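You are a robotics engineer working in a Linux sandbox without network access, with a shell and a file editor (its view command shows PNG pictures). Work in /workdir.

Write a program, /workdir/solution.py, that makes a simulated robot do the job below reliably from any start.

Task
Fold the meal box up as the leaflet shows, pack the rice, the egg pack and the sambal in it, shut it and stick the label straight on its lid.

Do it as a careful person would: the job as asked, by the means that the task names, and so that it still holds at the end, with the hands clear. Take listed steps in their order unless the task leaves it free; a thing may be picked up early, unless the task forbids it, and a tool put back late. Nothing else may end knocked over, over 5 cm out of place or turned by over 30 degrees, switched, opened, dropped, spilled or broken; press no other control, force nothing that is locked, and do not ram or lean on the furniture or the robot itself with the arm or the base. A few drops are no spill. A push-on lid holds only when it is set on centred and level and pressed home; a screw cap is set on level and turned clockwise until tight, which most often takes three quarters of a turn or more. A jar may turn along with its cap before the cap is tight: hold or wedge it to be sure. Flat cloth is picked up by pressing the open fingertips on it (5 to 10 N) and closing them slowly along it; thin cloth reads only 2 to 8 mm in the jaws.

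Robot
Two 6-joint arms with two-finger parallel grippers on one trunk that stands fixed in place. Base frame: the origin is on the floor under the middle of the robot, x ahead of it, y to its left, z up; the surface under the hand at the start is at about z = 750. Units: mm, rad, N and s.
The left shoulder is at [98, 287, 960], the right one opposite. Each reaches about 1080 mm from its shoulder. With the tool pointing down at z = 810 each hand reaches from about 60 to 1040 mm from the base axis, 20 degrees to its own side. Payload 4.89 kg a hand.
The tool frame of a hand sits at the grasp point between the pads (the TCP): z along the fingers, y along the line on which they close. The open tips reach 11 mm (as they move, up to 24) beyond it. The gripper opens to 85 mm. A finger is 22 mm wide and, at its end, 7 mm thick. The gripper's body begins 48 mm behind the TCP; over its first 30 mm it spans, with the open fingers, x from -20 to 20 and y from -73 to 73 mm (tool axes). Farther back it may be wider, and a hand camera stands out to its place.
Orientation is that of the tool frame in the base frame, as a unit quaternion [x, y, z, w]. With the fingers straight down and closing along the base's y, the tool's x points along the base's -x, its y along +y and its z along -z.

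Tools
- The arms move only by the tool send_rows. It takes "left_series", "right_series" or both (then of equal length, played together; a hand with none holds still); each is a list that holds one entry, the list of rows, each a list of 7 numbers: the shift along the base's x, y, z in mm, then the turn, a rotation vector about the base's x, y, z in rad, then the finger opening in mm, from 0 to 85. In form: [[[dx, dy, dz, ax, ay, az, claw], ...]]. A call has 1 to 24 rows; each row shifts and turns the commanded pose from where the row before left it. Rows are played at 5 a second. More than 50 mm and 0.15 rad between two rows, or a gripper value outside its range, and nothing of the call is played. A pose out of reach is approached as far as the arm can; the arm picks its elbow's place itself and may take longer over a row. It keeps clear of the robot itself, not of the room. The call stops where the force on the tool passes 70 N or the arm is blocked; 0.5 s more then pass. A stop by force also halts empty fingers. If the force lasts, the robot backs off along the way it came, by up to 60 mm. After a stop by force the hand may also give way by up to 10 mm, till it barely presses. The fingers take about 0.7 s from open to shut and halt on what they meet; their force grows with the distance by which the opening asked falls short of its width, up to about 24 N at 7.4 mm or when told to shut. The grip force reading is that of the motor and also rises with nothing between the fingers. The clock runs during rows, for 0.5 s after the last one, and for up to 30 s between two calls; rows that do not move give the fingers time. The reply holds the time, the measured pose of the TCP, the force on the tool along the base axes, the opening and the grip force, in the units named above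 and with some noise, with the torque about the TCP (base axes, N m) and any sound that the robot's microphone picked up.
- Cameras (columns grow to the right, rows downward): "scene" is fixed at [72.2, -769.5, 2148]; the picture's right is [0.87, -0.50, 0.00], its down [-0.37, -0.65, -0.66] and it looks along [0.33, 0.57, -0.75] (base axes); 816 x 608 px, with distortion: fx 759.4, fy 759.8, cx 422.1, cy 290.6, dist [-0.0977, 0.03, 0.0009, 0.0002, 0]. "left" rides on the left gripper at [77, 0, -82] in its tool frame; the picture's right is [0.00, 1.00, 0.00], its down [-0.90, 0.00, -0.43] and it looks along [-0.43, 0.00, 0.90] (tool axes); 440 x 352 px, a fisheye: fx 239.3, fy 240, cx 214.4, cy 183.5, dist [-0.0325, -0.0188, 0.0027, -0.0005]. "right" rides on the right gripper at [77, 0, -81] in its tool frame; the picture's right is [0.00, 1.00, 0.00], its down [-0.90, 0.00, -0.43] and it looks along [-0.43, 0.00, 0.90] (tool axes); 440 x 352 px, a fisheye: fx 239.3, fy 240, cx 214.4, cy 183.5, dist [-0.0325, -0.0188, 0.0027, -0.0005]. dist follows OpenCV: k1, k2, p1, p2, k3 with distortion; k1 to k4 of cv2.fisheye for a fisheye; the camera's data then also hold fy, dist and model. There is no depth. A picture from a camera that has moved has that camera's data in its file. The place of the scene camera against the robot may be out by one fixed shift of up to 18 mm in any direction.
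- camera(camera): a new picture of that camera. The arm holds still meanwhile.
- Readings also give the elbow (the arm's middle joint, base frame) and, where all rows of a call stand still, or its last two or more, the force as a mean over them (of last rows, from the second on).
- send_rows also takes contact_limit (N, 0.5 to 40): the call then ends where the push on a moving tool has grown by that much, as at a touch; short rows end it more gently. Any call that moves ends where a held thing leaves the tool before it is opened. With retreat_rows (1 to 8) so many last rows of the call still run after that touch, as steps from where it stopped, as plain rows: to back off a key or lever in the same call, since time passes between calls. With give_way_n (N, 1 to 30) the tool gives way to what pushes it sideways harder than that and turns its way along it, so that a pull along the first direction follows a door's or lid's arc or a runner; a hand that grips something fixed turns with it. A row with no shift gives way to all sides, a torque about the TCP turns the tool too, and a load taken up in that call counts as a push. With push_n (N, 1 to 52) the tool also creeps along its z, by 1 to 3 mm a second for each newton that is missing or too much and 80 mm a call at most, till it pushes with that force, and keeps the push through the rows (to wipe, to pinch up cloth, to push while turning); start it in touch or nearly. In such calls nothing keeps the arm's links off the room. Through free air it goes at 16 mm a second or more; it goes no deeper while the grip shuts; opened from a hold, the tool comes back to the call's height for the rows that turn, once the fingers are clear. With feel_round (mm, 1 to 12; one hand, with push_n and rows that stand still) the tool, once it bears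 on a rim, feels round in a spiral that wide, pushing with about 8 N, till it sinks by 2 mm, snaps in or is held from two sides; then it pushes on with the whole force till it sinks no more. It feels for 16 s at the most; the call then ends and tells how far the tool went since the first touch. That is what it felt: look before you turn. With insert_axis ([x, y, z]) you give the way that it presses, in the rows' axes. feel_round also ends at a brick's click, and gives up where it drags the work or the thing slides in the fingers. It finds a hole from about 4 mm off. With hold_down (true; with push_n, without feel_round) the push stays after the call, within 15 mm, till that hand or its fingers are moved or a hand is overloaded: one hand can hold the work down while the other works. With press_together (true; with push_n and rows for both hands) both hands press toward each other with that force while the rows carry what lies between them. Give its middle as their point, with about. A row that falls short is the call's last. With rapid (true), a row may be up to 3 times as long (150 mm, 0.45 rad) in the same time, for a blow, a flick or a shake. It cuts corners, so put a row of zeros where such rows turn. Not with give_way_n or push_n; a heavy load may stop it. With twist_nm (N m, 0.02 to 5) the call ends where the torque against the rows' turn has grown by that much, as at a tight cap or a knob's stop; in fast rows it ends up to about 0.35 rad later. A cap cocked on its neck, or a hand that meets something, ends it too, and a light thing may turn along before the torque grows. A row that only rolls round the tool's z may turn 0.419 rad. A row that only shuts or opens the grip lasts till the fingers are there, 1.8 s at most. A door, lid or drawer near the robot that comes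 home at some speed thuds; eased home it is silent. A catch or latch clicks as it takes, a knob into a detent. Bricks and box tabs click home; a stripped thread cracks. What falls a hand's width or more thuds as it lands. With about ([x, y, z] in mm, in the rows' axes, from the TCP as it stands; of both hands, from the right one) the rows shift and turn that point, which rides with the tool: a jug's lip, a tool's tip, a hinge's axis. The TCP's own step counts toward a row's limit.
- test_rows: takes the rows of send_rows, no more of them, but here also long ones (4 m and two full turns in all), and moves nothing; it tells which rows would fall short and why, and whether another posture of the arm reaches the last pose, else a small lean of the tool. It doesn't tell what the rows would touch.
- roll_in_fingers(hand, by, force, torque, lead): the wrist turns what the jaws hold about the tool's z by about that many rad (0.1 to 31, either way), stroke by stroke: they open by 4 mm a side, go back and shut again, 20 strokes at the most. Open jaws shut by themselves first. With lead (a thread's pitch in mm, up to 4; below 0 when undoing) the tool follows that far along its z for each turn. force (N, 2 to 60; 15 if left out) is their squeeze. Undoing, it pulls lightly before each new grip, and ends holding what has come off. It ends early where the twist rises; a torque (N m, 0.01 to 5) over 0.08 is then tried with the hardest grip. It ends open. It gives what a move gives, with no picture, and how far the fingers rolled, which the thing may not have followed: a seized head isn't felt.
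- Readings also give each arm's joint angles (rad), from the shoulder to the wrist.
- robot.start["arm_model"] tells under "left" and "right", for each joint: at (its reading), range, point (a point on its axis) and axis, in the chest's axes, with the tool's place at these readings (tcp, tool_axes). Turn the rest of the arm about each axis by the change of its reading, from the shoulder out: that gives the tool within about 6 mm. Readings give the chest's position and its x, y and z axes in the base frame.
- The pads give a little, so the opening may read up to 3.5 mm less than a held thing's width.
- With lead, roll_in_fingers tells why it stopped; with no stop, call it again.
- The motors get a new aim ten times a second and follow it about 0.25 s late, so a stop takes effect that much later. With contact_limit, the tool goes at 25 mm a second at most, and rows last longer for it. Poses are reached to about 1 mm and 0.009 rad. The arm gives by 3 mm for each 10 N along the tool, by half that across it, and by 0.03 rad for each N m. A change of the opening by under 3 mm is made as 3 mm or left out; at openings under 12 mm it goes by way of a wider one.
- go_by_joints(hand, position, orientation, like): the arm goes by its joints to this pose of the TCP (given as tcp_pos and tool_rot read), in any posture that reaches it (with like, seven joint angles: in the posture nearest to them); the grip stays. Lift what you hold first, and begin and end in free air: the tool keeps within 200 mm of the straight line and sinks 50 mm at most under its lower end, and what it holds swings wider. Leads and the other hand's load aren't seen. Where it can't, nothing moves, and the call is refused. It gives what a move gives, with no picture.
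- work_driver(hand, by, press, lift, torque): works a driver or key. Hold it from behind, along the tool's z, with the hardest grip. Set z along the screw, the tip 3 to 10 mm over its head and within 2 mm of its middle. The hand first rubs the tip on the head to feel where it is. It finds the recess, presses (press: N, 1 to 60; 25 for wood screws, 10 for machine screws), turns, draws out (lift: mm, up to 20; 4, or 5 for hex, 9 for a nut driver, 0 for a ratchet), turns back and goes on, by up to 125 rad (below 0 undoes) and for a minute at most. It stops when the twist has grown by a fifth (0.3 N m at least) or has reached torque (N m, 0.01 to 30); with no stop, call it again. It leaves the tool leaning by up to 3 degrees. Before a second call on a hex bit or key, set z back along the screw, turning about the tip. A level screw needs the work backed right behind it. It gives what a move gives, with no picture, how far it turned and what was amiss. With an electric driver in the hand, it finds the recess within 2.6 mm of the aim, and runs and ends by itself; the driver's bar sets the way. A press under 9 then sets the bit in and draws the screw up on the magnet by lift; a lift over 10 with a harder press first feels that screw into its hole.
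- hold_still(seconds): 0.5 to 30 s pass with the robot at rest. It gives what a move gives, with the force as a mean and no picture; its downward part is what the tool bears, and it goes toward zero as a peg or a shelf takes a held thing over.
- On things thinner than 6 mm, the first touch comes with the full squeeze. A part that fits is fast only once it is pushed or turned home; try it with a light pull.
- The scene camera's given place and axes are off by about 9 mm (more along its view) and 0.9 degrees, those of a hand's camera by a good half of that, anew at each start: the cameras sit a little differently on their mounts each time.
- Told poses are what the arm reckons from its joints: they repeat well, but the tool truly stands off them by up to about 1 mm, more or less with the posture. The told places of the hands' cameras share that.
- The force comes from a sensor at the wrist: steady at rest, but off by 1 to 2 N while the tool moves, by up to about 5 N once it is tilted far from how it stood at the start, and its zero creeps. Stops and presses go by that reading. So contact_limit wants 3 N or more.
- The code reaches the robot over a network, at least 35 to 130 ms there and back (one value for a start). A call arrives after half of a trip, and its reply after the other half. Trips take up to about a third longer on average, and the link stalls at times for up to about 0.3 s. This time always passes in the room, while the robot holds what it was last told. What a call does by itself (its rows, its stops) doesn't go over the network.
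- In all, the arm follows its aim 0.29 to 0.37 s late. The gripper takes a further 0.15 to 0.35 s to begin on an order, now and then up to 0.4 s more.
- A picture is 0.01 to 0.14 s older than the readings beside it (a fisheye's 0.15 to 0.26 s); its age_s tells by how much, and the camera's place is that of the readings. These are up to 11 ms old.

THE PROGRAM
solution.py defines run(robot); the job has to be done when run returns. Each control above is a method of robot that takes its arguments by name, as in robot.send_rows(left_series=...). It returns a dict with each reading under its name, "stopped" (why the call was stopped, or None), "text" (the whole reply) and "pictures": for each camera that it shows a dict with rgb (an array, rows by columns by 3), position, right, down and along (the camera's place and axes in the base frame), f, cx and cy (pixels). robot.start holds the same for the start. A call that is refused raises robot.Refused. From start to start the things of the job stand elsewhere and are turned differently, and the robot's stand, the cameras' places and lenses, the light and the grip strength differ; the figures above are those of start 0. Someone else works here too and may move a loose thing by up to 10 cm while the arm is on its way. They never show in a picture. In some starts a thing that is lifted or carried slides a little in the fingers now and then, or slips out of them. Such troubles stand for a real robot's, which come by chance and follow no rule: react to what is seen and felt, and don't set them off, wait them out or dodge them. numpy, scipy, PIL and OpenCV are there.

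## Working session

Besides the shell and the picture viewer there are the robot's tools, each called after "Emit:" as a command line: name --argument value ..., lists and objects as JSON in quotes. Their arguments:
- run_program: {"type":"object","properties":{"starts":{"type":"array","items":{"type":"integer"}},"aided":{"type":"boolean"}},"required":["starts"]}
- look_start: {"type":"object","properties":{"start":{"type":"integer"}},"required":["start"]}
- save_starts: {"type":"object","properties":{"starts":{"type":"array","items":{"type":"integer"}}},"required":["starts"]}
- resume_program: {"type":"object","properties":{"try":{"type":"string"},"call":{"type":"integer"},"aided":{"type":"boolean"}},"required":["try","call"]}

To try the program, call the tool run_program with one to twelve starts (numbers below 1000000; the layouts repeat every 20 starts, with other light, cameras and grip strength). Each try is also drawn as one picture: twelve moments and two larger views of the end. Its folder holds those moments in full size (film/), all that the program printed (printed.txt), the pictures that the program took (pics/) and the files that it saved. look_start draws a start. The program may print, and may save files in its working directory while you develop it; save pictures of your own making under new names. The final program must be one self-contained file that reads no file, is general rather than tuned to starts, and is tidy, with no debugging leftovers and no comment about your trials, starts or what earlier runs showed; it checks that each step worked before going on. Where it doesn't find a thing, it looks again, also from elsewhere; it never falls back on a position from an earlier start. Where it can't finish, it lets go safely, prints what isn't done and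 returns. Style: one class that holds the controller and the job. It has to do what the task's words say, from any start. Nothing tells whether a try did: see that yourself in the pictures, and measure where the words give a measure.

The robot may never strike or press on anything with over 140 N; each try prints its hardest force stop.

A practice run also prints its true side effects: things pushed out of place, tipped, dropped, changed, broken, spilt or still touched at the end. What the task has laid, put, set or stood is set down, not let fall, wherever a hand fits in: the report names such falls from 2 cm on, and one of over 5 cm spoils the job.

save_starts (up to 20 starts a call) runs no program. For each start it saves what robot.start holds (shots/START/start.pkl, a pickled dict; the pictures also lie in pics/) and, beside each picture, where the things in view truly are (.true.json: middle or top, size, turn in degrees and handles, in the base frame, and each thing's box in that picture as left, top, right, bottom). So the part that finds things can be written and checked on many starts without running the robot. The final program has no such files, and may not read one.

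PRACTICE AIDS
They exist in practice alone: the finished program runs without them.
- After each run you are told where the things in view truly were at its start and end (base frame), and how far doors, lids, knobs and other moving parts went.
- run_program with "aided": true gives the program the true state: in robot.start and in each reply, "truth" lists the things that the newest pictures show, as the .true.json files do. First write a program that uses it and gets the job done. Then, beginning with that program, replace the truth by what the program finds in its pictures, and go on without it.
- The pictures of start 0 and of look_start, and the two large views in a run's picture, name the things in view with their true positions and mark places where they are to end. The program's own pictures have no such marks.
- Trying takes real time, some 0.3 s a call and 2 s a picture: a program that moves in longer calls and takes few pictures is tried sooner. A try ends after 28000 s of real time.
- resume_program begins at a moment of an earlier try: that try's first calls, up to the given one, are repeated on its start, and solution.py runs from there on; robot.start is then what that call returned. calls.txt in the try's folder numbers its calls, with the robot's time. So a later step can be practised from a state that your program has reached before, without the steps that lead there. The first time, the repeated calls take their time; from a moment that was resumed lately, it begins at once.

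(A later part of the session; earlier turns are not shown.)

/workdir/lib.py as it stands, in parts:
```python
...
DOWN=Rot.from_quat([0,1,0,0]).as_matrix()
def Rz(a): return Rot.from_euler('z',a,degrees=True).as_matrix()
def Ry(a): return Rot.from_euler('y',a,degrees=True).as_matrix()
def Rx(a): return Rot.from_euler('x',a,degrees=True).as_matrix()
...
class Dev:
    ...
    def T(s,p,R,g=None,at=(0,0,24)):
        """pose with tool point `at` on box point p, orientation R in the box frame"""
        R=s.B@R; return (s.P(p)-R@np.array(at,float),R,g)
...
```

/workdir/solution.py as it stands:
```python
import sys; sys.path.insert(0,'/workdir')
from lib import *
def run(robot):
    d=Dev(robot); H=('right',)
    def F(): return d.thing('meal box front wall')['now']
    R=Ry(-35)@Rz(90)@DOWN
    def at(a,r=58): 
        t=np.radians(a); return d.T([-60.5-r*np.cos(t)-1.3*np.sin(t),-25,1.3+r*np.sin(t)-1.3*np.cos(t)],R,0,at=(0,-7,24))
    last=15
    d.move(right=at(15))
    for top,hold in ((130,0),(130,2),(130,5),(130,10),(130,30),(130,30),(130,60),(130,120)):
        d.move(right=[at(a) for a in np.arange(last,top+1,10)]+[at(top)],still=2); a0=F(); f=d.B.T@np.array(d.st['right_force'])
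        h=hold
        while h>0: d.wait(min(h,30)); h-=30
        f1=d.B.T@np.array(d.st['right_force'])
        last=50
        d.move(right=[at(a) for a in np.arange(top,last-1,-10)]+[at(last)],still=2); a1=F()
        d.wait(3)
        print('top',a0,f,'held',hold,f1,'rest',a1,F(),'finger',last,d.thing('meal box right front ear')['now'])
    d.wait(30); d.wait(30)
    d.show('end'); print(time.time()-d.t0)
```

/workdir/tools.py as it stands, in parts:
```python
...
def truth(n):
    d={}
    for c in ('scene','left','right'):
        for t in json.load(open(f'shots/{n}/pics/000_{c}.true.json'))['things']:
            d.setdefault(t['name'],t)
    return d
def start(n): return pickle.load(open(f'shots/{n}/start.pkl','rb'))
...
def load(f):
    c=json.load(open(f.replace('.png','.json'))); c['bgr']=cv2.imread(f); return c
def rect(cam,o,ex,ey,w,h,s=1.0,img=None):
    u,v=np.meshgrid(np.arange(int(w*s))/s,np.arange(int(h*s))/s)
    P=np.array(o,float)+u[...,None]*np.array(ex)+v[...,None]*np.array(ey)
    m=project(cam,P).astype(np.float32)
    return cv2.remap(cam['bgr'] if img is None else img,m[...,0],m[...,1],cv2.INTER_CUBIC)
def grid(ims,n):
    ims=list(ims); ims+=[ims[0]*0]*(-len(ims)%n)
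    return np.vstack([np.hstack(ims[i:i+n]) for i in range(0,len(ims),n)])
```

View /workdir/v/a.png

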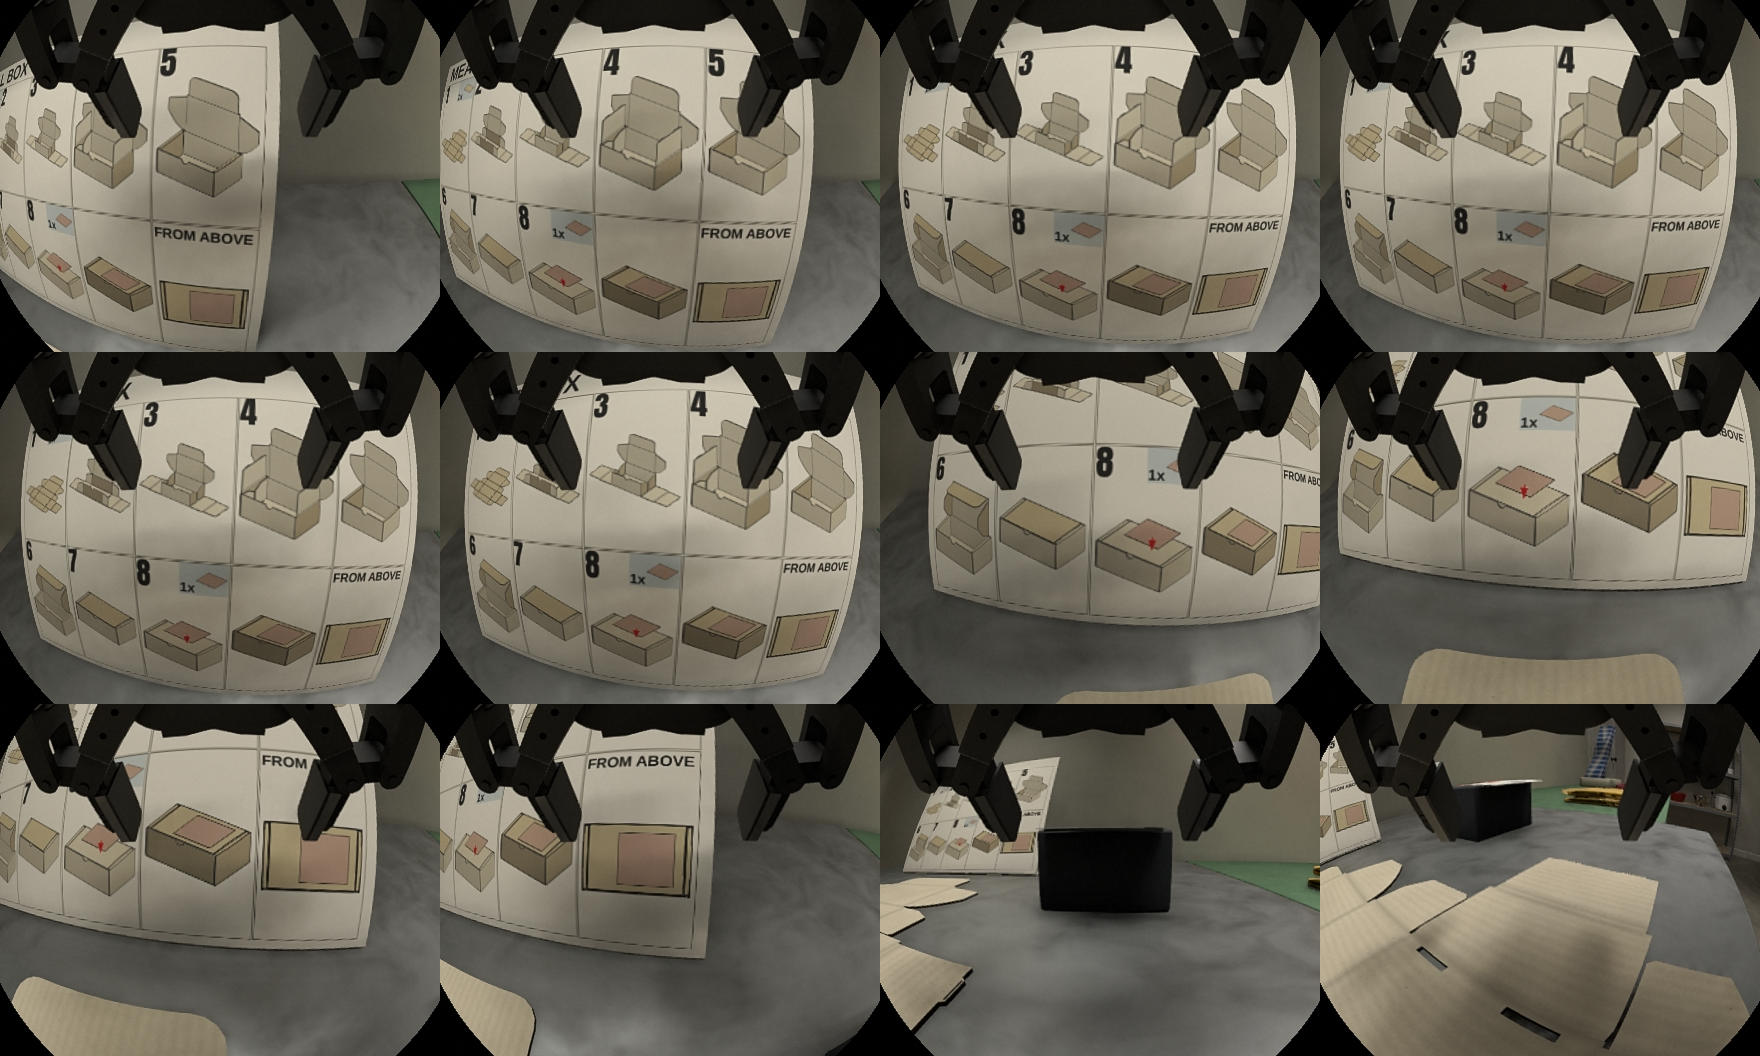

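```bash
cd /workdir && for r in 002 004 005 006; do echo $r; ls runs/${r}_start0/pics | grep png | tr '\n' ' '; echo; done; ls runs/004_start0; python3 -c "
from tools import *
s=start(0)
print(s.keys())
import pprint; pprint.pprint(s['arm_model'],width=200,compact=True)
for n in range(20):
    s=start(n); t=truth(n); print(n,s['chest position'],s['left_tcp_pos'],s['right_tcp_pos'],t['meal box']['centre'],t['meal box']['yaw']+90,[k for k in t if 'meal box' not in k])
"
```

```text
002
000_left.png 000_right.png 000_scene.png 002_right.png 005_right.png 009_right.png 012_right.png 016_right.png 019_right.png 023_right.png 026_right.png 030_right.png 033_right.png 036_scene.png 
004
000_left.png 000_right.png 000_scene.png 012_scene.png 028_scene.png 034_scene.png 039_scene.png 041_scene.png 
005
000_left.png 000_right.png 000_scene.png 004_left.png 006_left.png 009_left.png 011_left.png 014_left.png 016_left.png 
006

calls.txt
film
film.png
pics
printed.txt
solution.py
dict_keys(['stopped', 'text', 'clock', 'left_tcp_pos', 'left_tool_rot', 'left_force', 'left_wrist_torque', 'left_gripper_width', 'left_gripper_force', 'left_joint angles', 'left_elbow', 'right_tcp_pos', 'right_tool_rot', 'right_force', 'right_wrist_torque', 'right_gripper_width', 'right_gripper_force', 'right_joint angles', 'right_elbow', 'chest position', 'chest axes', 'pictures', 'arm_model'])
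{'left': {'at': [-0.281, 0.02042, 0.0, 1.68773, 1.70798, 1.57062, -0.28082],
          'axis': [[0.0, 0.0, -1.0], [-0.2773, 0.9608, 0.0], [0.0, 0.0, 0.0], [-0.2773, 0.9608, 0.0], [0.2773, -0.9608, 0.0], [0.9608, 0.2773, -0.0003], [0.0002, 0.0002, 1.0]],
          'point': [[60.0, 420.0, 0.0], [98.3, 287.4, 0.0], [98.3, 287.4, 0.0], [70.3, 415.7, 424.9], [443.4, 523.4, 371.2], [478.6, 401.3, 371.2], [574.7, 429.0, 271.2]],
          'range': [[-2.96706, 2.96706], [-1.65806, 1.95477], [0.0, 0.0], [0.03491, 2.86234], [-1.15192, 4.76475], [-2.96706, 2.96706], [-3.05433, 3.05433]],
          'slides': [False, False, False, False, False, False, False],
          'tcp': [574.6, 429.0, 129.2],
          'tool_axes': [[-1.0, -0.0001, 0.0002], [-0.0001, 1.0, -0.0002], [-0.0002, -0.0002, -1.0]]},
 'right': {'at': [0.45204, 0.31346, 0.0, 1.36607, 1.68023, 1.57132, 0.45239],
           'axis': [[0.0, 0.0, 1.0], [-0.4368, 0.8995, 0.0], [0.0, 0.0, 0.0], [-0.4368, 0.8995, 0.0], [0.4368, -0.8995, 0.0], [-0.8995, -0.4368, -0.0007], [0.0009, -0.0002, -1.0]],
           'point': [[60.0, -420.0, 0.0], [-0.3, -295.9, 0.0], [-0.3, -295.9, 0.0], [174.8, -356.5, 404.3], [525.4, -186.2, 361.8], [469.9, -72.0, 361.8], [559.9, -28.3, 261.8]],
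           'range': [[-2.96706, 2.96706], [-1.65806, 1.95477], [0.0, 0.0], [0.03491, 2.86234], [-1.15192, 4.76475], [-2.96706, 2.96706], [-3.05433, 3.05433]],
           'slides': [False, False, False, False, False, False, False],
           'tcp': [560.0, -28.3, 119.8],
           'tool_axes': [[-1.0, 0.0004, -0.0009], [0.0004, 1.0, -0.0002], [0.0009, -0.0002, -1.0]]}}
0 [-0.1, 0.1, 960.0] [574.6, 429.1, 1089.2] [560.1, -28.2, 1079.9] [505.0, 119.0, 751.0] -2.0 ['rice', 'egg pack', 'sambal', 'label', 'meal board']
1 [-0.1, -0.0, 960.0] [622.1, 420.3, 1034.7] [530.9, -178.4, 1040.8] [425.0, -20.0, 751.0] -14.0 ['rice', 'egg pack', 'sambal', 'label', 'meal board', 'label feeder']
2 [-0.1, 0.1, 960.0] [553.4, 372.9, 1039.8] [552.0, -96.3, 1090.2] [476.0, -19.0, 751.0] -11.0 ['rice', 'egg pack', 'sambal', 'label', 'meal board']
3 [-0.0, 0.2, 960.1] [618.5, 444.4, 1071.7] [556.9, -65.1, 1071.2] [642.0, 77.0, 751.0] -29.0 ['rice', 'egg pack', 'sambal', 'label', 'meal board']
4 [-0.0, -0.1, 959.9] [583.1, 466.2, 1070.1] [548.1, -116.7, 1019.2] [539.0, 93.0, 751.0] 5.0 ['rice', 'egg pack', 'sambal', 'label', 'label feeder', 'meal board']
5 [-0.0, 0.0, 960.0] [631.2, 427.3, 1066.2] [588.5, -145.6, 1019.3] [585.0, 34.0, 751.0] 13.0 ['rice', 'egg pack', 'sambal', 'label', 'meal board', 'label feeder']
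6 [0.0, 0.2, 960.0] [498.9, 430.1, 1001.0] [554.6, -81.5, 1070.8] [422.0, 36.0, 751.0] 3.0 ['rice', 'egg pack', 'sambal', 'label', 'meal board']
7 [0.2, -0.0, 960.0] [627.0, 260.8, 1001.9] [612.4, -209.9, 1048.6] [376.0, -76.0, 751.0] 4.0 ['rice', 'egg pack', 'sambal', 'label', 'meal board', 'label feeder']
8 [-0.0, 0.0, 959.9] [555.9, 442.4, 1093.5] [629.0, -82.1, 1002.6] [515.0, 74.0, 751.0] 0.0 ['rice', 'egg pack', 'sambal', 'label', 'label feeder']
9 [-0.1, -0.1, 960.0] [607.5, 393.1, 1084.3] [580.9, -217.8, 1009.6] [561.0, -30.0, 751.0] 16.0 ['rice', 'egg pack', 'sambal', 'label', 'label feeder', 'meal board']
10 [-0.1, 0.0, 960.0] [448.8, 388.7, 993.4] [551.7, -100.5, 1002.3] [488.0, 66.0, 751.0] -19.0 ['rice', 'egg pack', 'sambal', 'label']
11 [-0.1, -0.0, 959.9] [560.9, 336.5, 993.1] [579.3, -212.2, 1035.7] [505.0, -77.0, 751.0] -37.0 ['rice', 'egg pack', 'sambal', 'label', 'meal board', 'label feeder']
12 [0.1, -0.1, 959.9] [497.6, 334.8, 1088.4] [556.9, -63.9, 1016.9] [535.0, 25.0, 751.0] -10.0 ['rice', 'egg pack', 'sambal', 'label']
13 [0.0, -0.1, 960.1] [519.9, 461.2, 1004.0] [560.7, 18.2, 993.6] [404.0, 126.0, 751.0] -7.0 ['rice', 'egg pack', 'sambal', 'label', 'meal board']
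14 [-0.1, 0.2, 960.0] [641.3, 429.3, 1043.3] [701.6, -223.8, 996.3] [546.0, -25.0, 751.0] 27.0 ['rice', 'egg pack', 'sambal', 'label', 'label feeder', 'meal board']
15 [-0.1, -0.1, 960.2] [546.1, 460.7, 1079.5] [540.6, -147.9, 1089.0] [546.0, 10.0, 751.0] 8.0 ['rice', 'egg pack', 'sambal', 'label', 'meal board', 'label feeder']
16 [0.1, 0.0, 959.9] [612.7, 320.8, 1092.5] [535.7, -165.1, 1032.2] [612.0, -19.0, 751.0] -31.0 ['rice', 'egg pack', 'sambal', 'label', 'meal board']
17 [-0.1, 0.1, 960.0] [536.1, 407.3, 1034.5] [560.4, -20.6, 1005.2] [429.0, 26.0, 751.0] 5.0 ['rice', 'egg pack', 'sambal', 'label', 'meal board']
18 [0.0, -0.0, 959.7] [498.8, 255.8, 1089.5] [541.0, -145.2, 1061.1] [601.0, -41.0, 751.0] 1.0 ['rice', 'egg pack', 'sambal', 'label', 'meal board']
19 [-0.2, 0.0, 960.1] [681.5, 322.6, 1000.2] [603.4, -164.0, 1026.4] [464.0, -44.0, 751.0] 36.0 ['rice', 'egg pack', 'sambal', 'label', 'meal board']ls: cannot access 'runs/006_start0/pics': No such file or directory
```

```bash
cd /workdir && cat runs/005_start0/solution.py; python3 -c "
from tools import *
ims=[cv2.imread(f'runs/005_start0/pics/{n:03d}_left.png')[::-1,::-1] for n in (4,6,9,11,14,16)]
cv2.imwrite('v/a.png',grid(ims,3))
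"
```

```text
import sys; sys.path.insert(0,'/workdir')
from lib import *
def run(robot):
    d=Dev(robot)
    # left camera looks along -v at the right fingers
    RL=Rx(-90)@Rz(-90)@Ry(25.5)@DOWN
    print(RL)
    RL=Rx(-64.5)@Rz(-90)@DOWN
    print(RL)
    d.move(left=d.T([0,90,190],RL,85),right=d.T([0,-150,300],DOWN,0))
    for g in (0,30,85):
      for a in (0,90):
        d.move(right=d.T([0,30,130],Rz(a)@DOWN,g),still=3); d.show('x'); d.pic('left')
    d.move(right=d.T([0,-100,200],DOWN,0))
    d.move(left=d.T([20,50,150],Rx(-30)@DOWN,0))
    RL=Rx(-30)@DOWN
    d.move(left=d.T([20,50,10],RL)); 
    d.move(left=d.T([20,50,-5],RL),contact_limit=4,step=2)
    d.press('left',15,hold_down=True); d.show('hold')
```

View /workdir/v/a.png

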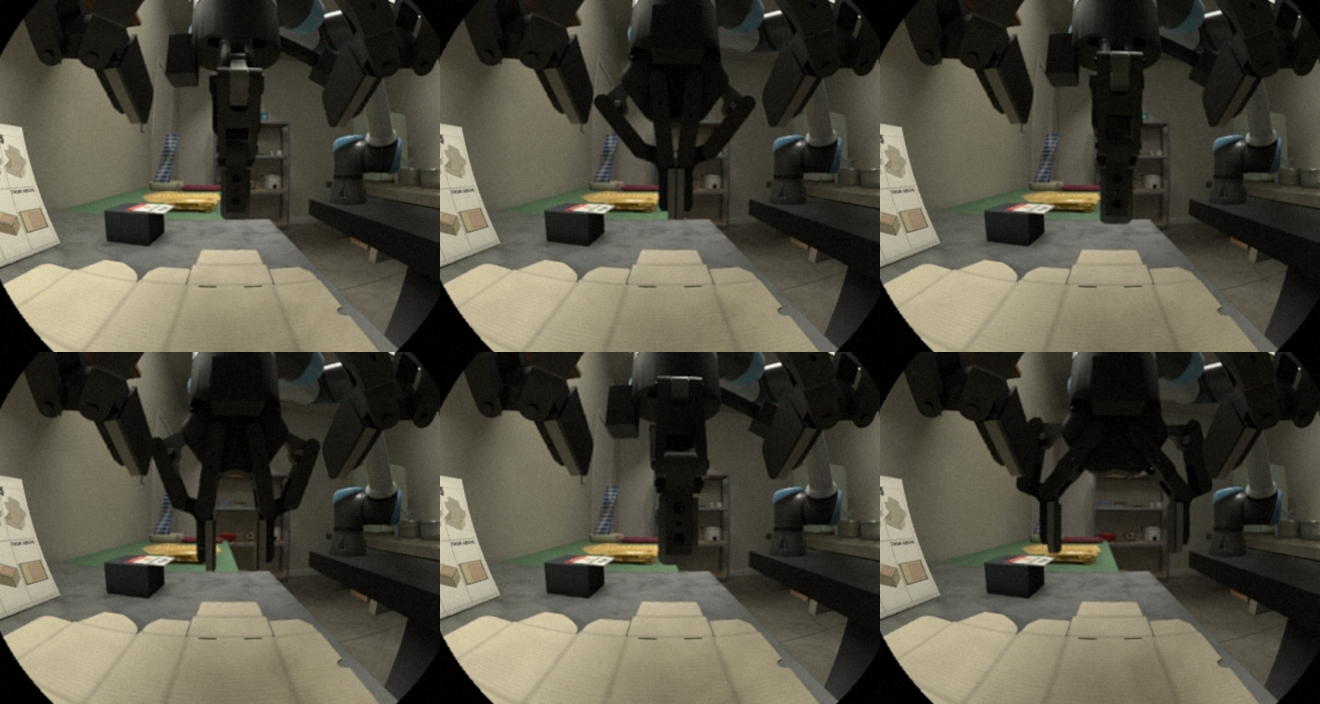

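```bash
cd /workdir && python3 -c "
from tools import *
from lib import Rz
B=Rz(-2); o=np.array([505,119,750.])
ims=[]
for n in (4,6,11,16):
    c=load(f'runs/005_start0/pics/{n:03d}_left.png')
    img=(255*(c['bgr']/255.)**0.45).astype(np.uint8)
    im=rect(c,o+B@np.array([110,30,130+200]),-B[:,0],[0,0,-1],220,220,2,img)
    for z in range(0,201,20):
        y=int((200-z)*2); cv2.line(im,(0,y),(12,y),(0,255,0)); cv2.putText(im,str(z),(14,y+4),0,0.35,(0,255,0))
        for x in range(-100,101,20): cv2.circle(im,(int((110+x)*2),y),1,(0,255,255),-1)
    ims.append(im)
cv2.imwrite('v/a.png',grid(ims,4))
"
```

```text
(no output)
```

View /workdir/v/a.png

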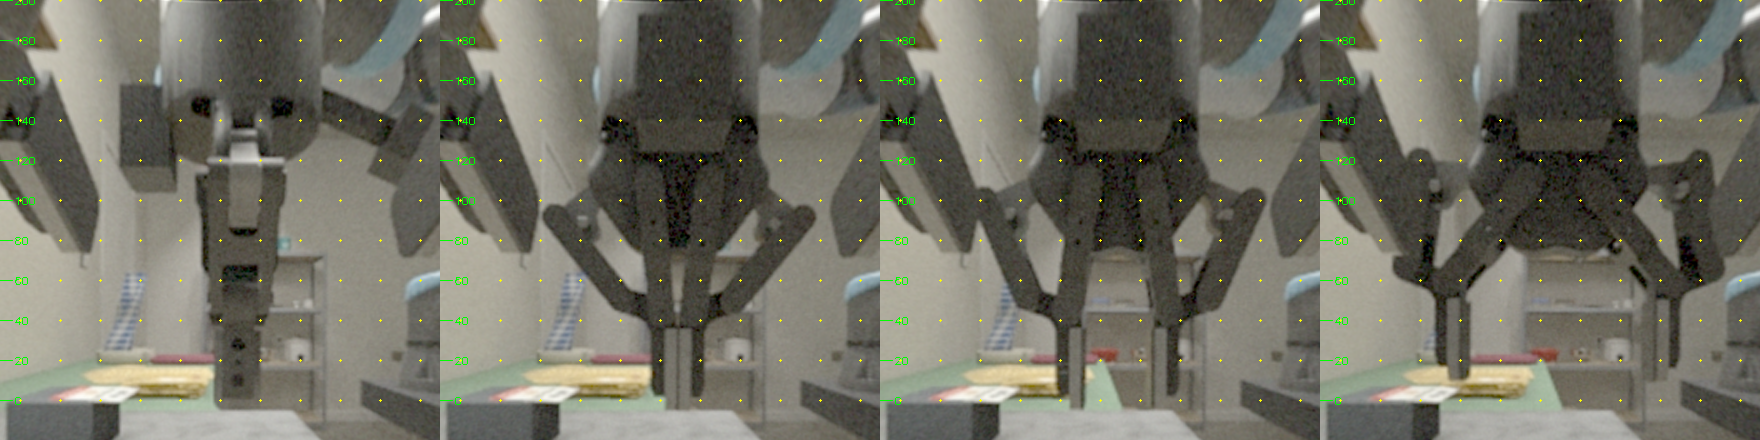

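```bash
cd /workdir && cat > model.py <<'EOF'
"""Offline geometry: hand, box panels, arm kinematics."""
import numpy as np, cv2
from functools import lru_cache
from scipy.spatial.transform import Rotation as Rot
from lib import Rx,Ry,Rz,DOWN
def tipz(g):
    p0=np.radians(-6); return 24-57*(np.cos(p0)-np.cos(np.arcsin(g/114+np.sin(p0))))
def prism(yh,x0,x1):
    return [np.array([[x,y,24-h] for y,h in yh]) for x in (x0,x1)]
def bar(a,b,w):
    a=np.array(a,float);b=np.array(b,float);d=(b-a)/np.linalg.norm(b-a);n=np.array([-d[1],d[0]])*w/2
    return [a-n-d*w/3,a+n-d*w/3,b+n+d*w/3,b-n+d*w/3]
@lru_cache(None)
def hand(g):
    t=24-tipz(g); y=g/2; P={}
    k=np.array([np.interp(g,[0,30,85],[60,64,67]),np.interp(g,[0,30,85],[94,101,118])])
    for s,n in ((1,'+'),(-1,'-')):
        m=lambda L:[(s*a,b) for a,b in L]
        P['pad'+n]=prism(m([(y,t),(y+7,t),(y+7,t+40),(y,t+40)]),-11,11)
        P['back'+n]=prism(m([(y+7,t+7),(y+13,t+7),(y+13,t+45),(y+7,t+45)]),-11,11)
        P['foll'+n]=prism(m([(y+5,t+42),(y+15,t+43),(y+30,t+48),(y+30,t+58),(y+5,t+54)]),-14,14)
        P['coup'+n]=prism(m(bar((y+25,t+53),k,12)),-14,14)
        P['link'+n]=prism(m(bar((y+8,t+50),(13,110),12)),-19.5,19.5)
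        P['drv'+n]=prism(m(bar(k,(32,108),13)),-14,14)
    P['palm']=prism([(-28,78),(28,78),(44,105),(40,130),(-40,130),(-44,105)],-17,17)
    a=np.linspace(0,2*np.pi,12,endpoint=False)
    P['body']=[np.stack([40*np.cos(a),40*np.sin(a),0*a+24-h],1) for h in (115,215)]
    P['wrist']=[np.stack([45*np.cos(a),45*np.sin(a),0*a+24-h],1) for h in (215,325)]
    P['box']=prism([(-20,108),(20,108),(20,160),(-20,160)],-60,-36)
    q=np.array([(62,114),(86,102),(101,140),(78,150)])
    P['cam']=[np.array([[x,yy,24-h] for x,h in q]) for yy in (-20,20)]
    q=np.array([(36,142),(72,126),(78,138),(40,156)])
    P['brk']=[np.array([[x,yy,24-h] for x,h in q]) for yy in (-10,10)]
    return P
@lru_cache(None)
def cloud(g,d=4.0):
    out={}
    for n,(A,B) in hand(g).items():
        pts=[]; dd=d*(2 if n in('body','wrist') else 1)
        ring=lambda Q:np.vstack([np.linspace(Q[i],Q[(i+1)%len(Q)],int(np.linalg.norm(A[i]-A[(i+1)%len(Q)])/dd)+2) for i in range(len(Q))])
        a,b=ring(A),ring(B)
        for f in np.linspace(0,1,int(np.linalg.norm(A[0]-B[0])/dd)+2): pts.append(a+(b-a)*f)
        for r in (a,b):
            for f in (0.33,0.66): pts.append(r.mean(0)+(r-r.mean(0))*f)
        out[n]=np.vstack(pts)
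    return out
def rectp(u0,u1,v0,v1): return [(u0,v0),(u1,v0),(u1,v1),(u0,v1)]
def panels(**a):
    """name -> (R,t,outline in flat coordinates); angles in degrees"""
    out={}; I=(np.eye(3),np.array([0,0,1.3]))
    def fold(par,R,piv):
        piv=np.array(piv,float); return par[0]@R, par[0]@(piv-R@piv)+par[1]
    g=lambda k:a.get(k,0)
    F=fold(I,Ry(g('F')),(-60.4,0,0)); B=fold(I,Ry(-g('B')),(60.4,0,0)); L=fold(B,Ry(-g('lid')),(133.5,0,0)); T=fold(L,Ry(-g('tuck')),(251,0,0))
    out['base']=I+(rectp(-60.4,60.4,-98.4,98.4),); out['F']=F+(rectp(-133.5,-60.4,-95,95),); out['B']=B+(rectp(60.4,133.5,-95,95),)
    out['lid']=L+(rectp(133.5,251,-87,87),); out['tuck']=T+([(251,-82),(297,-82),(311,-76),(317,-62),(317,62),(311,76),(297,82),(251,82)],)
    for s,n in ((1,'L'),(-1,'R')):
        m=lambda P,k=1:[(k*u,s*v) for u,v in P]
        ear=[(63,95),(130,95),(130,127),(116,150),(63,150)]
        out[n+'fe']=fold(F,Rx(s*g(n+'fe')),(0,s*95,0))+(m(ear,-1),)
        out[n+'be']=fold(B,Rx(s*g(n+'be')),(0,s*95,0))+(m(ear),)
        out[n+'wing']=fold(L,Rx(s*g(n+'wing')),(0,s*86.9,0))+(m([(135,87),(142,110),(157,130),(185,150),(211,153),(243,87)]),)
        O=fold(I,Rx(s*g(n+'out')),(0,s*98.4,0)); W=fold(O,Rx(s*g(n+'top')),(0,s*171.3,0)); N=fold(W,Rx(s*g(n+'in')),(0,s*178.2,0))
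        out[n+'out']=O+(m(rectp(-62,62,98.4,171.3)),); out[n+'top']=W+(m(rectp(-60,60,171.3,178.2)),); out[n+'in']=N+(m([(-57.5,178.2),(57.5,178.2),(54.5,249),(-54.5,249)]),)
    return out
def pdist(P,R,t,poly):
    q=(P-t)@R; poly=np.array(poly,float); a=poly; b=np.roll(poly,-1,0); e=b-a
    w=q[:,None,:2]-a[None]; f=np.clip((w*e).sum(-1)/(e*e).sum(-1),0,1); d=np.linalg.norm(w-f[...,None]*e,axis=-1).min(1)
    c=e[None,:,0]*w[...,1]-e[None,:,1]*w[...,0]; ins=(c>=0).all(1)|(c<=0).all(1)
    z=np.abs(q[:,2])
    return np.where(ins,z-1.3,np.hypot(d,np.maximum(z-1.3,0)))
def clear(p,R,g,pan,lim=12,skip=()):
    """list of (distance, part, panel) under lim; p = TCP in the box frame"""
    out=[]
    for n,c in cloud(round(g)).items():
        P=c@R.T+p
        if P[:,2].min()<lim: out.append((round(P[:,2].min(),1),n,'table'))
        for k,(Rk,t,poly) in pan.items():
            if k in skip: continue
            if np.abs((P-t)@Rk[:,2]).min()>lim+2: continue
            d=pdist(P,Rk,t,poly).min()
            if d<lim: out.append((round(d,1),n,k))
    return sorted(out)
def render(pan,hands,az=-30,el=30,s=1.1,size=(440,400),c=(20,0,90)):
    from scipy.spatial import ConvexHull
    V=(Rz(az)@Ry(el)); f,r,u=V[:,0],-V[:,1],V[:,2]
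    polys=[]
    for k,(R,t,poly) in pan.items(): polys.append((np.array([R@[a,b,0]+t for a,b in poly]),(140,190,220)))
    for p,R,g in hands:
        for n,(A,B) in hand(round(g)).items():
            A=A@R.T+p;B=B@R.T+p; col=(90,90,200) if n=='cam' else (130,130,130)
            polys+=[(A,col),(B,col)]+[(np.array([A[i],A[(i+1)%len(A)],B[(i+1)%len(A)],B[i]]),col) for i in range(len(A))]
    W,H=size; im=np.full((H,W,3),255,np.uint8); zb=np.full((H,W),1e9); yy,xx=np.mgrid[:H,:W]
    for Q,col in polys:
        Q=Q-np.array(c); x=W/2+s*Q@r; y=H/2-s*Q@u; z=Q@f
        n=np.cross(Q[1]-Q[0],Q[2]-Q[1]); n/=np.linalg.norm(n)+1e-9
        if abs(n@f)<0.02: continue
        co=np.linalg.lstsq(np.stack([x,y,0*x+1],1),z,rcond=None)[0]
        m=np.zeros((H,W),np.uint8); pts=np.round(np.stack([x,y],1)).astype(np.int32); cv2.fillPoly(m,[pts],1); cv2.polylines(m,[pts],True,2)
        zz=co[0]*xx+co[1]*yy+co[2]; k=(m>0)&(zz<zb); zb[k]=zz[k]
        im[k]=np.array(col)*(0.6+0.4*abs(n@f)); im[k&(m==2)]=40
    return im
class Arm:
    J=[0,1,3,4,5,6]
    def __init__(s,m,chest=(0,0,960)):
        s.at=np.array(m['at'])[s.J]; s.ax=np.array(m['axis'])[s.J]; s.ax/=np.linalg.norm(s.ax,axis=1)[:,None]; s.pt=np.array(m['point'])[s.J]+chest
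        s.rng=np.array(m['range'])[s.J]; s.tcp=np.array(m['tcp'])+chest; s.R=Rot.from_matrix(np.array(m['tool_axes']).T).as_matrix(); s.q=s.at.copy()
    def fk(s,q):
        R=np.eye(3); t=np.zeros(3); A=[];P=[]
        Rs=Rot.from_rotvec(s.ax*(q-s.at)[:,None]).as_matrix()
        for Rj,a,p in zip(Rs,s.ax,s.pt):
            A.append(R@a); P.append(R@p+t); t=R@(p-Rj@p)+t; R=R@Rj
        return R@s.tcp+t,R@s.R,np.array(A),np.array(P)
    def ik(s,p,R,q=None,n=30):
        q=(s.q if q is None else q).copy()
        for _ in range(n):
            pp,RR,A,P=s.fk(q); e=np.r_[(p-pp)/200,Rot.from_matrix(R@RR.T).as_rotvec()]
            J=np.vstack([np.cross(A,pp-P).T/200,A.T])
            if np.abs(e).max()<5e-4: break
            d=J.T@np.linalg.solve(J@J.T+1e-3*np.eye(6),e); d*=min(1,0.3/np.abs(d).max()); q=np.clip(q+d,s.rng[:,0],s.rng[:,1])
        return q,np.linalg.norm(e[:3])*200,np.degrees(np.linalg.norm(e[3:])),np.linalg.svd(J)[1][-1]
EOF
cat > t1.py <<'EOF'
from model import *
from tools import grid
np.set_printoptions(precision=1,suppress=True)
# right back ear, right hand; body direction given by azimuth (0 = outward, + = toward front) and lean; roll about the tool axis
def tool(s,az,lean,roll): return Rz(s*az)@Rx(-s*lean)@Rz(s*roll)@DOWN
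def place(R,g,a,k,s,r,z):
    # fingertip centre so that the tip touches the ear's outer face at radius r
    t=np.radians(a); d=np.array([-k*np.sin(t),s*np.cos(t),0]); n=np.array([k*np.cos(t),s*np.sin(t),0])
    C=np.vstack([cloud(g)[x] for x in('pad+','pad-','back+','back-')])@R.T
    tip=np.array([k*60.4,s*95,z])+r*d; p=tip-R[:,2]*24
    q=(C+p-np.array([k*60.4,s*95,0])); m=(q@d<55)&(q[:,2]<70)
    return p+n*(1.3-(q[m]@n).min())
s=-1
for k,name in((1,'Rbe'),(-1,'Rfe')):
  for other in (0,88):
    print(name,'other',other)
    for az,lean,roll in [(0,45,0),(0,55,0),(10,50,0),(20,50,0),(20,50,-20),(20,50,-40),(0,50,-30),(30,50,-30),(0,50,-90),(0,50,90),(0,40,90)]:
        R=tool(s,az,lean,roll); o=''
        for a in (0,30,60,90,120,146):
            p=place(R,0,a,k,s,40,22); A=dict(F=87,B=87,Rbe=other,Rfe=other); A[name]=a
            c=[x for x in clear(p,R,0,panels(**A),40) if not(x[2]==name and x[1][:3] in('pad','bac'))]
            o+=f' {c[0][0]:5.1f} {c[0][1]:5s}{c[0][2]:6s}'
        print(az,lean,roll,'\t',o)
EOF
time python3 t1.py
```

```text
Rbe other 0
0 45 0 	    2.3 coup+Rwing    3.5 coup+Rwing   14.5 pad- Rout    14.5 pad- Rout     5.1 box  Rwing   -1.3 box  Rwing 
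0 55 0 	   11.8 foll+Rbe     12.8 back-Rout    12.8 back-Rout    12.8 back-Rout    12.8 back-Rout    11.4 box  Rwing 
10 50 0 	    7.5 foll+Rbe     13.9 back-Rout    13.9 back-Rout    13.9 back-Rout    13.9 back-Rout     8.0 box  Rwing 
20 50 0 	    5.5 foll+Rbe     11.9 foll+Rbe     13.9 back-Rout    13.9 back-Rout    13.9 back-Rout    11.1 cam  Rfe   
20 50 -20 	    5.2 foll+Rbe     11.5 pad- Rout    11.5 pad- Rout    11.5 pad- Rout    11.5 pad- base     3.5 cam  Rfe   
20 50 -40 	    5.3 foll+Rbe      9.9 pad- Rout     9.9 pad- Rout     9.9 pad- Rout     9.9 pad- base     1.4 cam  Rfe   
0 50 -30 	   10.7 foll+Rbe     10.5 pad- Rout    10.5 pad- Rout     6.7 box  Rwing   -1.2 box  Rwing   -1.3 box  Rwing 
30 50 -30 	    1.5 foll+Rbe     10.5 pad- Rout    10.5 pad- Rout    10.5 pad- Rout    10.5 pad- base     3.2 cam  Rfe   
0 50 -90 	    9.2 foll+Rbe     11.0 pad+ Rout    11.0 pad+ Rout    11.0 pad+ Rout    11.0 pad+ base     1.9 palm Rwing 
0 50 90 	    5.2 cam  Rwing    6.4 cam  Rwing   11.0 pad+ Rout    11.0 pad+ Rout    11.0 pad+ base     1.9 palm Rwing 
0 40 90 	   -0.7 cam  Rwing   -0.6 cam  Rwing   12.3 pad+ Rout    12.3 pad+ Rout     0.7 coup+Rwing   -1.3 drv+ Rwing 
Rbe other 88
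0 45 0 	    2.3 coup+Rwing    3.5 coup+Rwing   14.5 pad- Rout    14.5 pad- Rout     5.1 box  Rwing   -1.3 box  Rwing 
0 55 0 	   11.8 foll+Rbe     12.8 back-Rout    12.8 back-Rout    12.8 back-Rout    12.8 back-Rout    11.4 box  Rwing 
10 50 0 	    7.5 foll+Rbe     13.9 back-Rout    13.9 back-Rout    13.9 back-Rout     9.4 link+Rfe      8.0 box  Rwing 
20 50 0 	    5.5 foll+Rbe     11.9 foll+Rbe     13.9 back-Rout    13.9 back-Rout     3.9 link+Rfe      4.3 link-Rfe   
20 50 -20 	    5.2 foll+Rbe     11.5 pad- Rout    11.5 pad- Rout    11.5 pad- Rout     3.3 foll+Rfe      3.4 link+Rfe   
20 50 -40 	    5.3 foll+Rbe      9.9 pad- Rout     9.9 pad- Rout     9.9 pad- Rout     1.4 foll+Rfe      1.0 link+Rfe   
0 50 -30 	   10.7 foll+Rbe     10.5 pad- Rout    10.5 pad- Rout     6.7 box  Rwing   -1.2 box  Rwing   -1.3 box  Rwing 
30 50 -30 	    1.5 foll+Rbe     10.5 pad- Rout    10.5 pad- Rout    10.5 back+Rfe     -1.0 foll+Rfe     -1.0 link+Rfe   
0 50 -90 	    9.2 foll+Rbe     11.0 pad+ Rout    11.0 pad+ Rout    11.0 pad+ Rout    11.0 pad+ base     1.9 palm Rwing 
0 50 90 	    5.2 cam  Rwing    6.4 cam  Rwing   11.0 pad+ Rout    11.0 pad+ Rout    11.0 pad+ base     1.9 palm Rwing 
0 40 90 	   -0.7 cam  Rwing   -0.6 cam  Rwing   12.3 pad+ Rout    12.3 pad+ Rout     0.7 coup+Rwing   -1.3 drv+ Rwing 
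Rfe other 0
0 45 0 	    7.8 foll+Rfe     13.7 foll+Rfe     14.5 pad- Rout    14.5 pad- Rout    14.5 pad- base    11.0 link+Rfe   
0 55 0 	   11.8 foll+Rfe     12.8 back-Rout    12.8 back-Rout    12.8 back-Rout    12.8 back-Rout    12.8 back-base  
10 50 0 	   11.0 foll+Rfe     13.9 back-Rout    13.9 back-Rout    13.9 back-Rout    13.9 back-Rout     7.3 link+Rfe   
20 50 0 	   13.0 foll+Rfe     13.9 back-Rout    13.9 back-Rout    13.9 back-Rout    13.9 back-Rout     1.8 link+Rfe   
20 50 -20 	   12.9 foll+Rfe     11.5 pad- Rout    11.5 pad- Rout    11.5 pad- Rout     9.2 foll+Rfe     -0.1 foll+Rfe   
20 50 -40 	   12.5 pad- table    9.9 pad- Rout     9.9 pad- Rout     9.9 pad- Rout     7.1 foll+Rfe     -1.3 coup+Rfe   
0 50 -30 	   10.3 foll+Rfe     10.5 pad- Rout    10.5 pad- Rout    10.5 pad- Rout    10.5 pad- base     6.5 foll+Rfe   
30 50 -30 	   13.1 pad- table   10.5 pad- Rout    10.5 pad- Rout    10.5 pad- Rout     3.6 foll+Rfe     -1.3 coup+Rfe   
0 50 -90 	    9.2 foll-Rfe     11.0 pad+ Rout    11.0 pad+ Rout    11.0 pad+ Rout    11.0 pad+ base     5.1 foll+Rfe   
0 50 90 	    9.2 foll+Rfe     11.0 pad+ Rout    11.0 pad+ Rout    11.0 pad+ Rout    11.0 pad+ base     5.1 foll-Rfe   
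0 40 90 	    6.3 foll+Rfe     12.0 foll+Rfe     12.3 pad+ Rout    12.3 pad+ Rout    12.3 pad+ base     1.6 coup-F     
Rfe other 88
0 45 0 	    7.8 foll+Rfe     13.7 foll+Rfe     14.5 pad- Rout    14.5 pad- Rout    13.4 link+Rbe     11.0 link+Rfe   
0 55 0 	   11.8 foll+Rfe     12.8 back-Rout    12.8 back-Rout    12.8 back-Rout    12.8 back-Rout    12.8 back-base  
10 50 0 	   11.0 foll+Rfe     13.9 back-Rout    13.9 back-Rout    13.9 back-Rout    13.9 back-Rout     7.3 link+Rfe   
20 50 0 	   13.0 foll+Rfe     13.9 back-Rout    13.9 back-Rout    13.9 back-Rout    13.9 back-Rout     1.8 link+Rfe   
20 50 -20 	   12.9 foll+Rfe     11.5 pad- Rout    11.5 pad- Rout    11.5 pad- Rout     9.2 foll+Rfe     -0.1 foll+Rfe   
20 50 -40 	   12.5 pad- table    9.9 pad- Rout     9.9 pad- Rout     9.9 pad- Rout     7.1 foll+Rfe     -1.3 coup+Rfe   
0 50 -30 	   10.3 foll+Rfe     10.5 pad- Rout    10.5 pad- Rout    10.5 pad- Rout    10.5 pad- base     6.5 foll+Rfe   
30 50 -30 	   13.1 pad- table   10.5 pad- Rout    10.5 pad- Rout    10.5 pad- Rout     3.6 foll+Rfe     -1.3 coup+Rfe   
0 50 -90 	    9.2 foll-Rfe     11.0 pad+ Rout    11.0 pad+ Rout    11.0 pad+ Rout    11.0 pad+ base     5.1 foll+Rfe   
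0 50 90 	    9.2 foll+Rfe     11.0 pad+ Rout    11.0 pad+ Rout    11.0 pad+ Rout    11.0 pad+ base     5.1 foll-Rfe   
0 40 90 	    6.3 foll+Rfe     12.0 foll+Rfe     12.3 pad+ Rout    12.3 pad+ Rout     8.9 coup+Rbe      1.6 coup-F     
real	0m10.954s
user	0m10.989s
sys	0m0.080s
```

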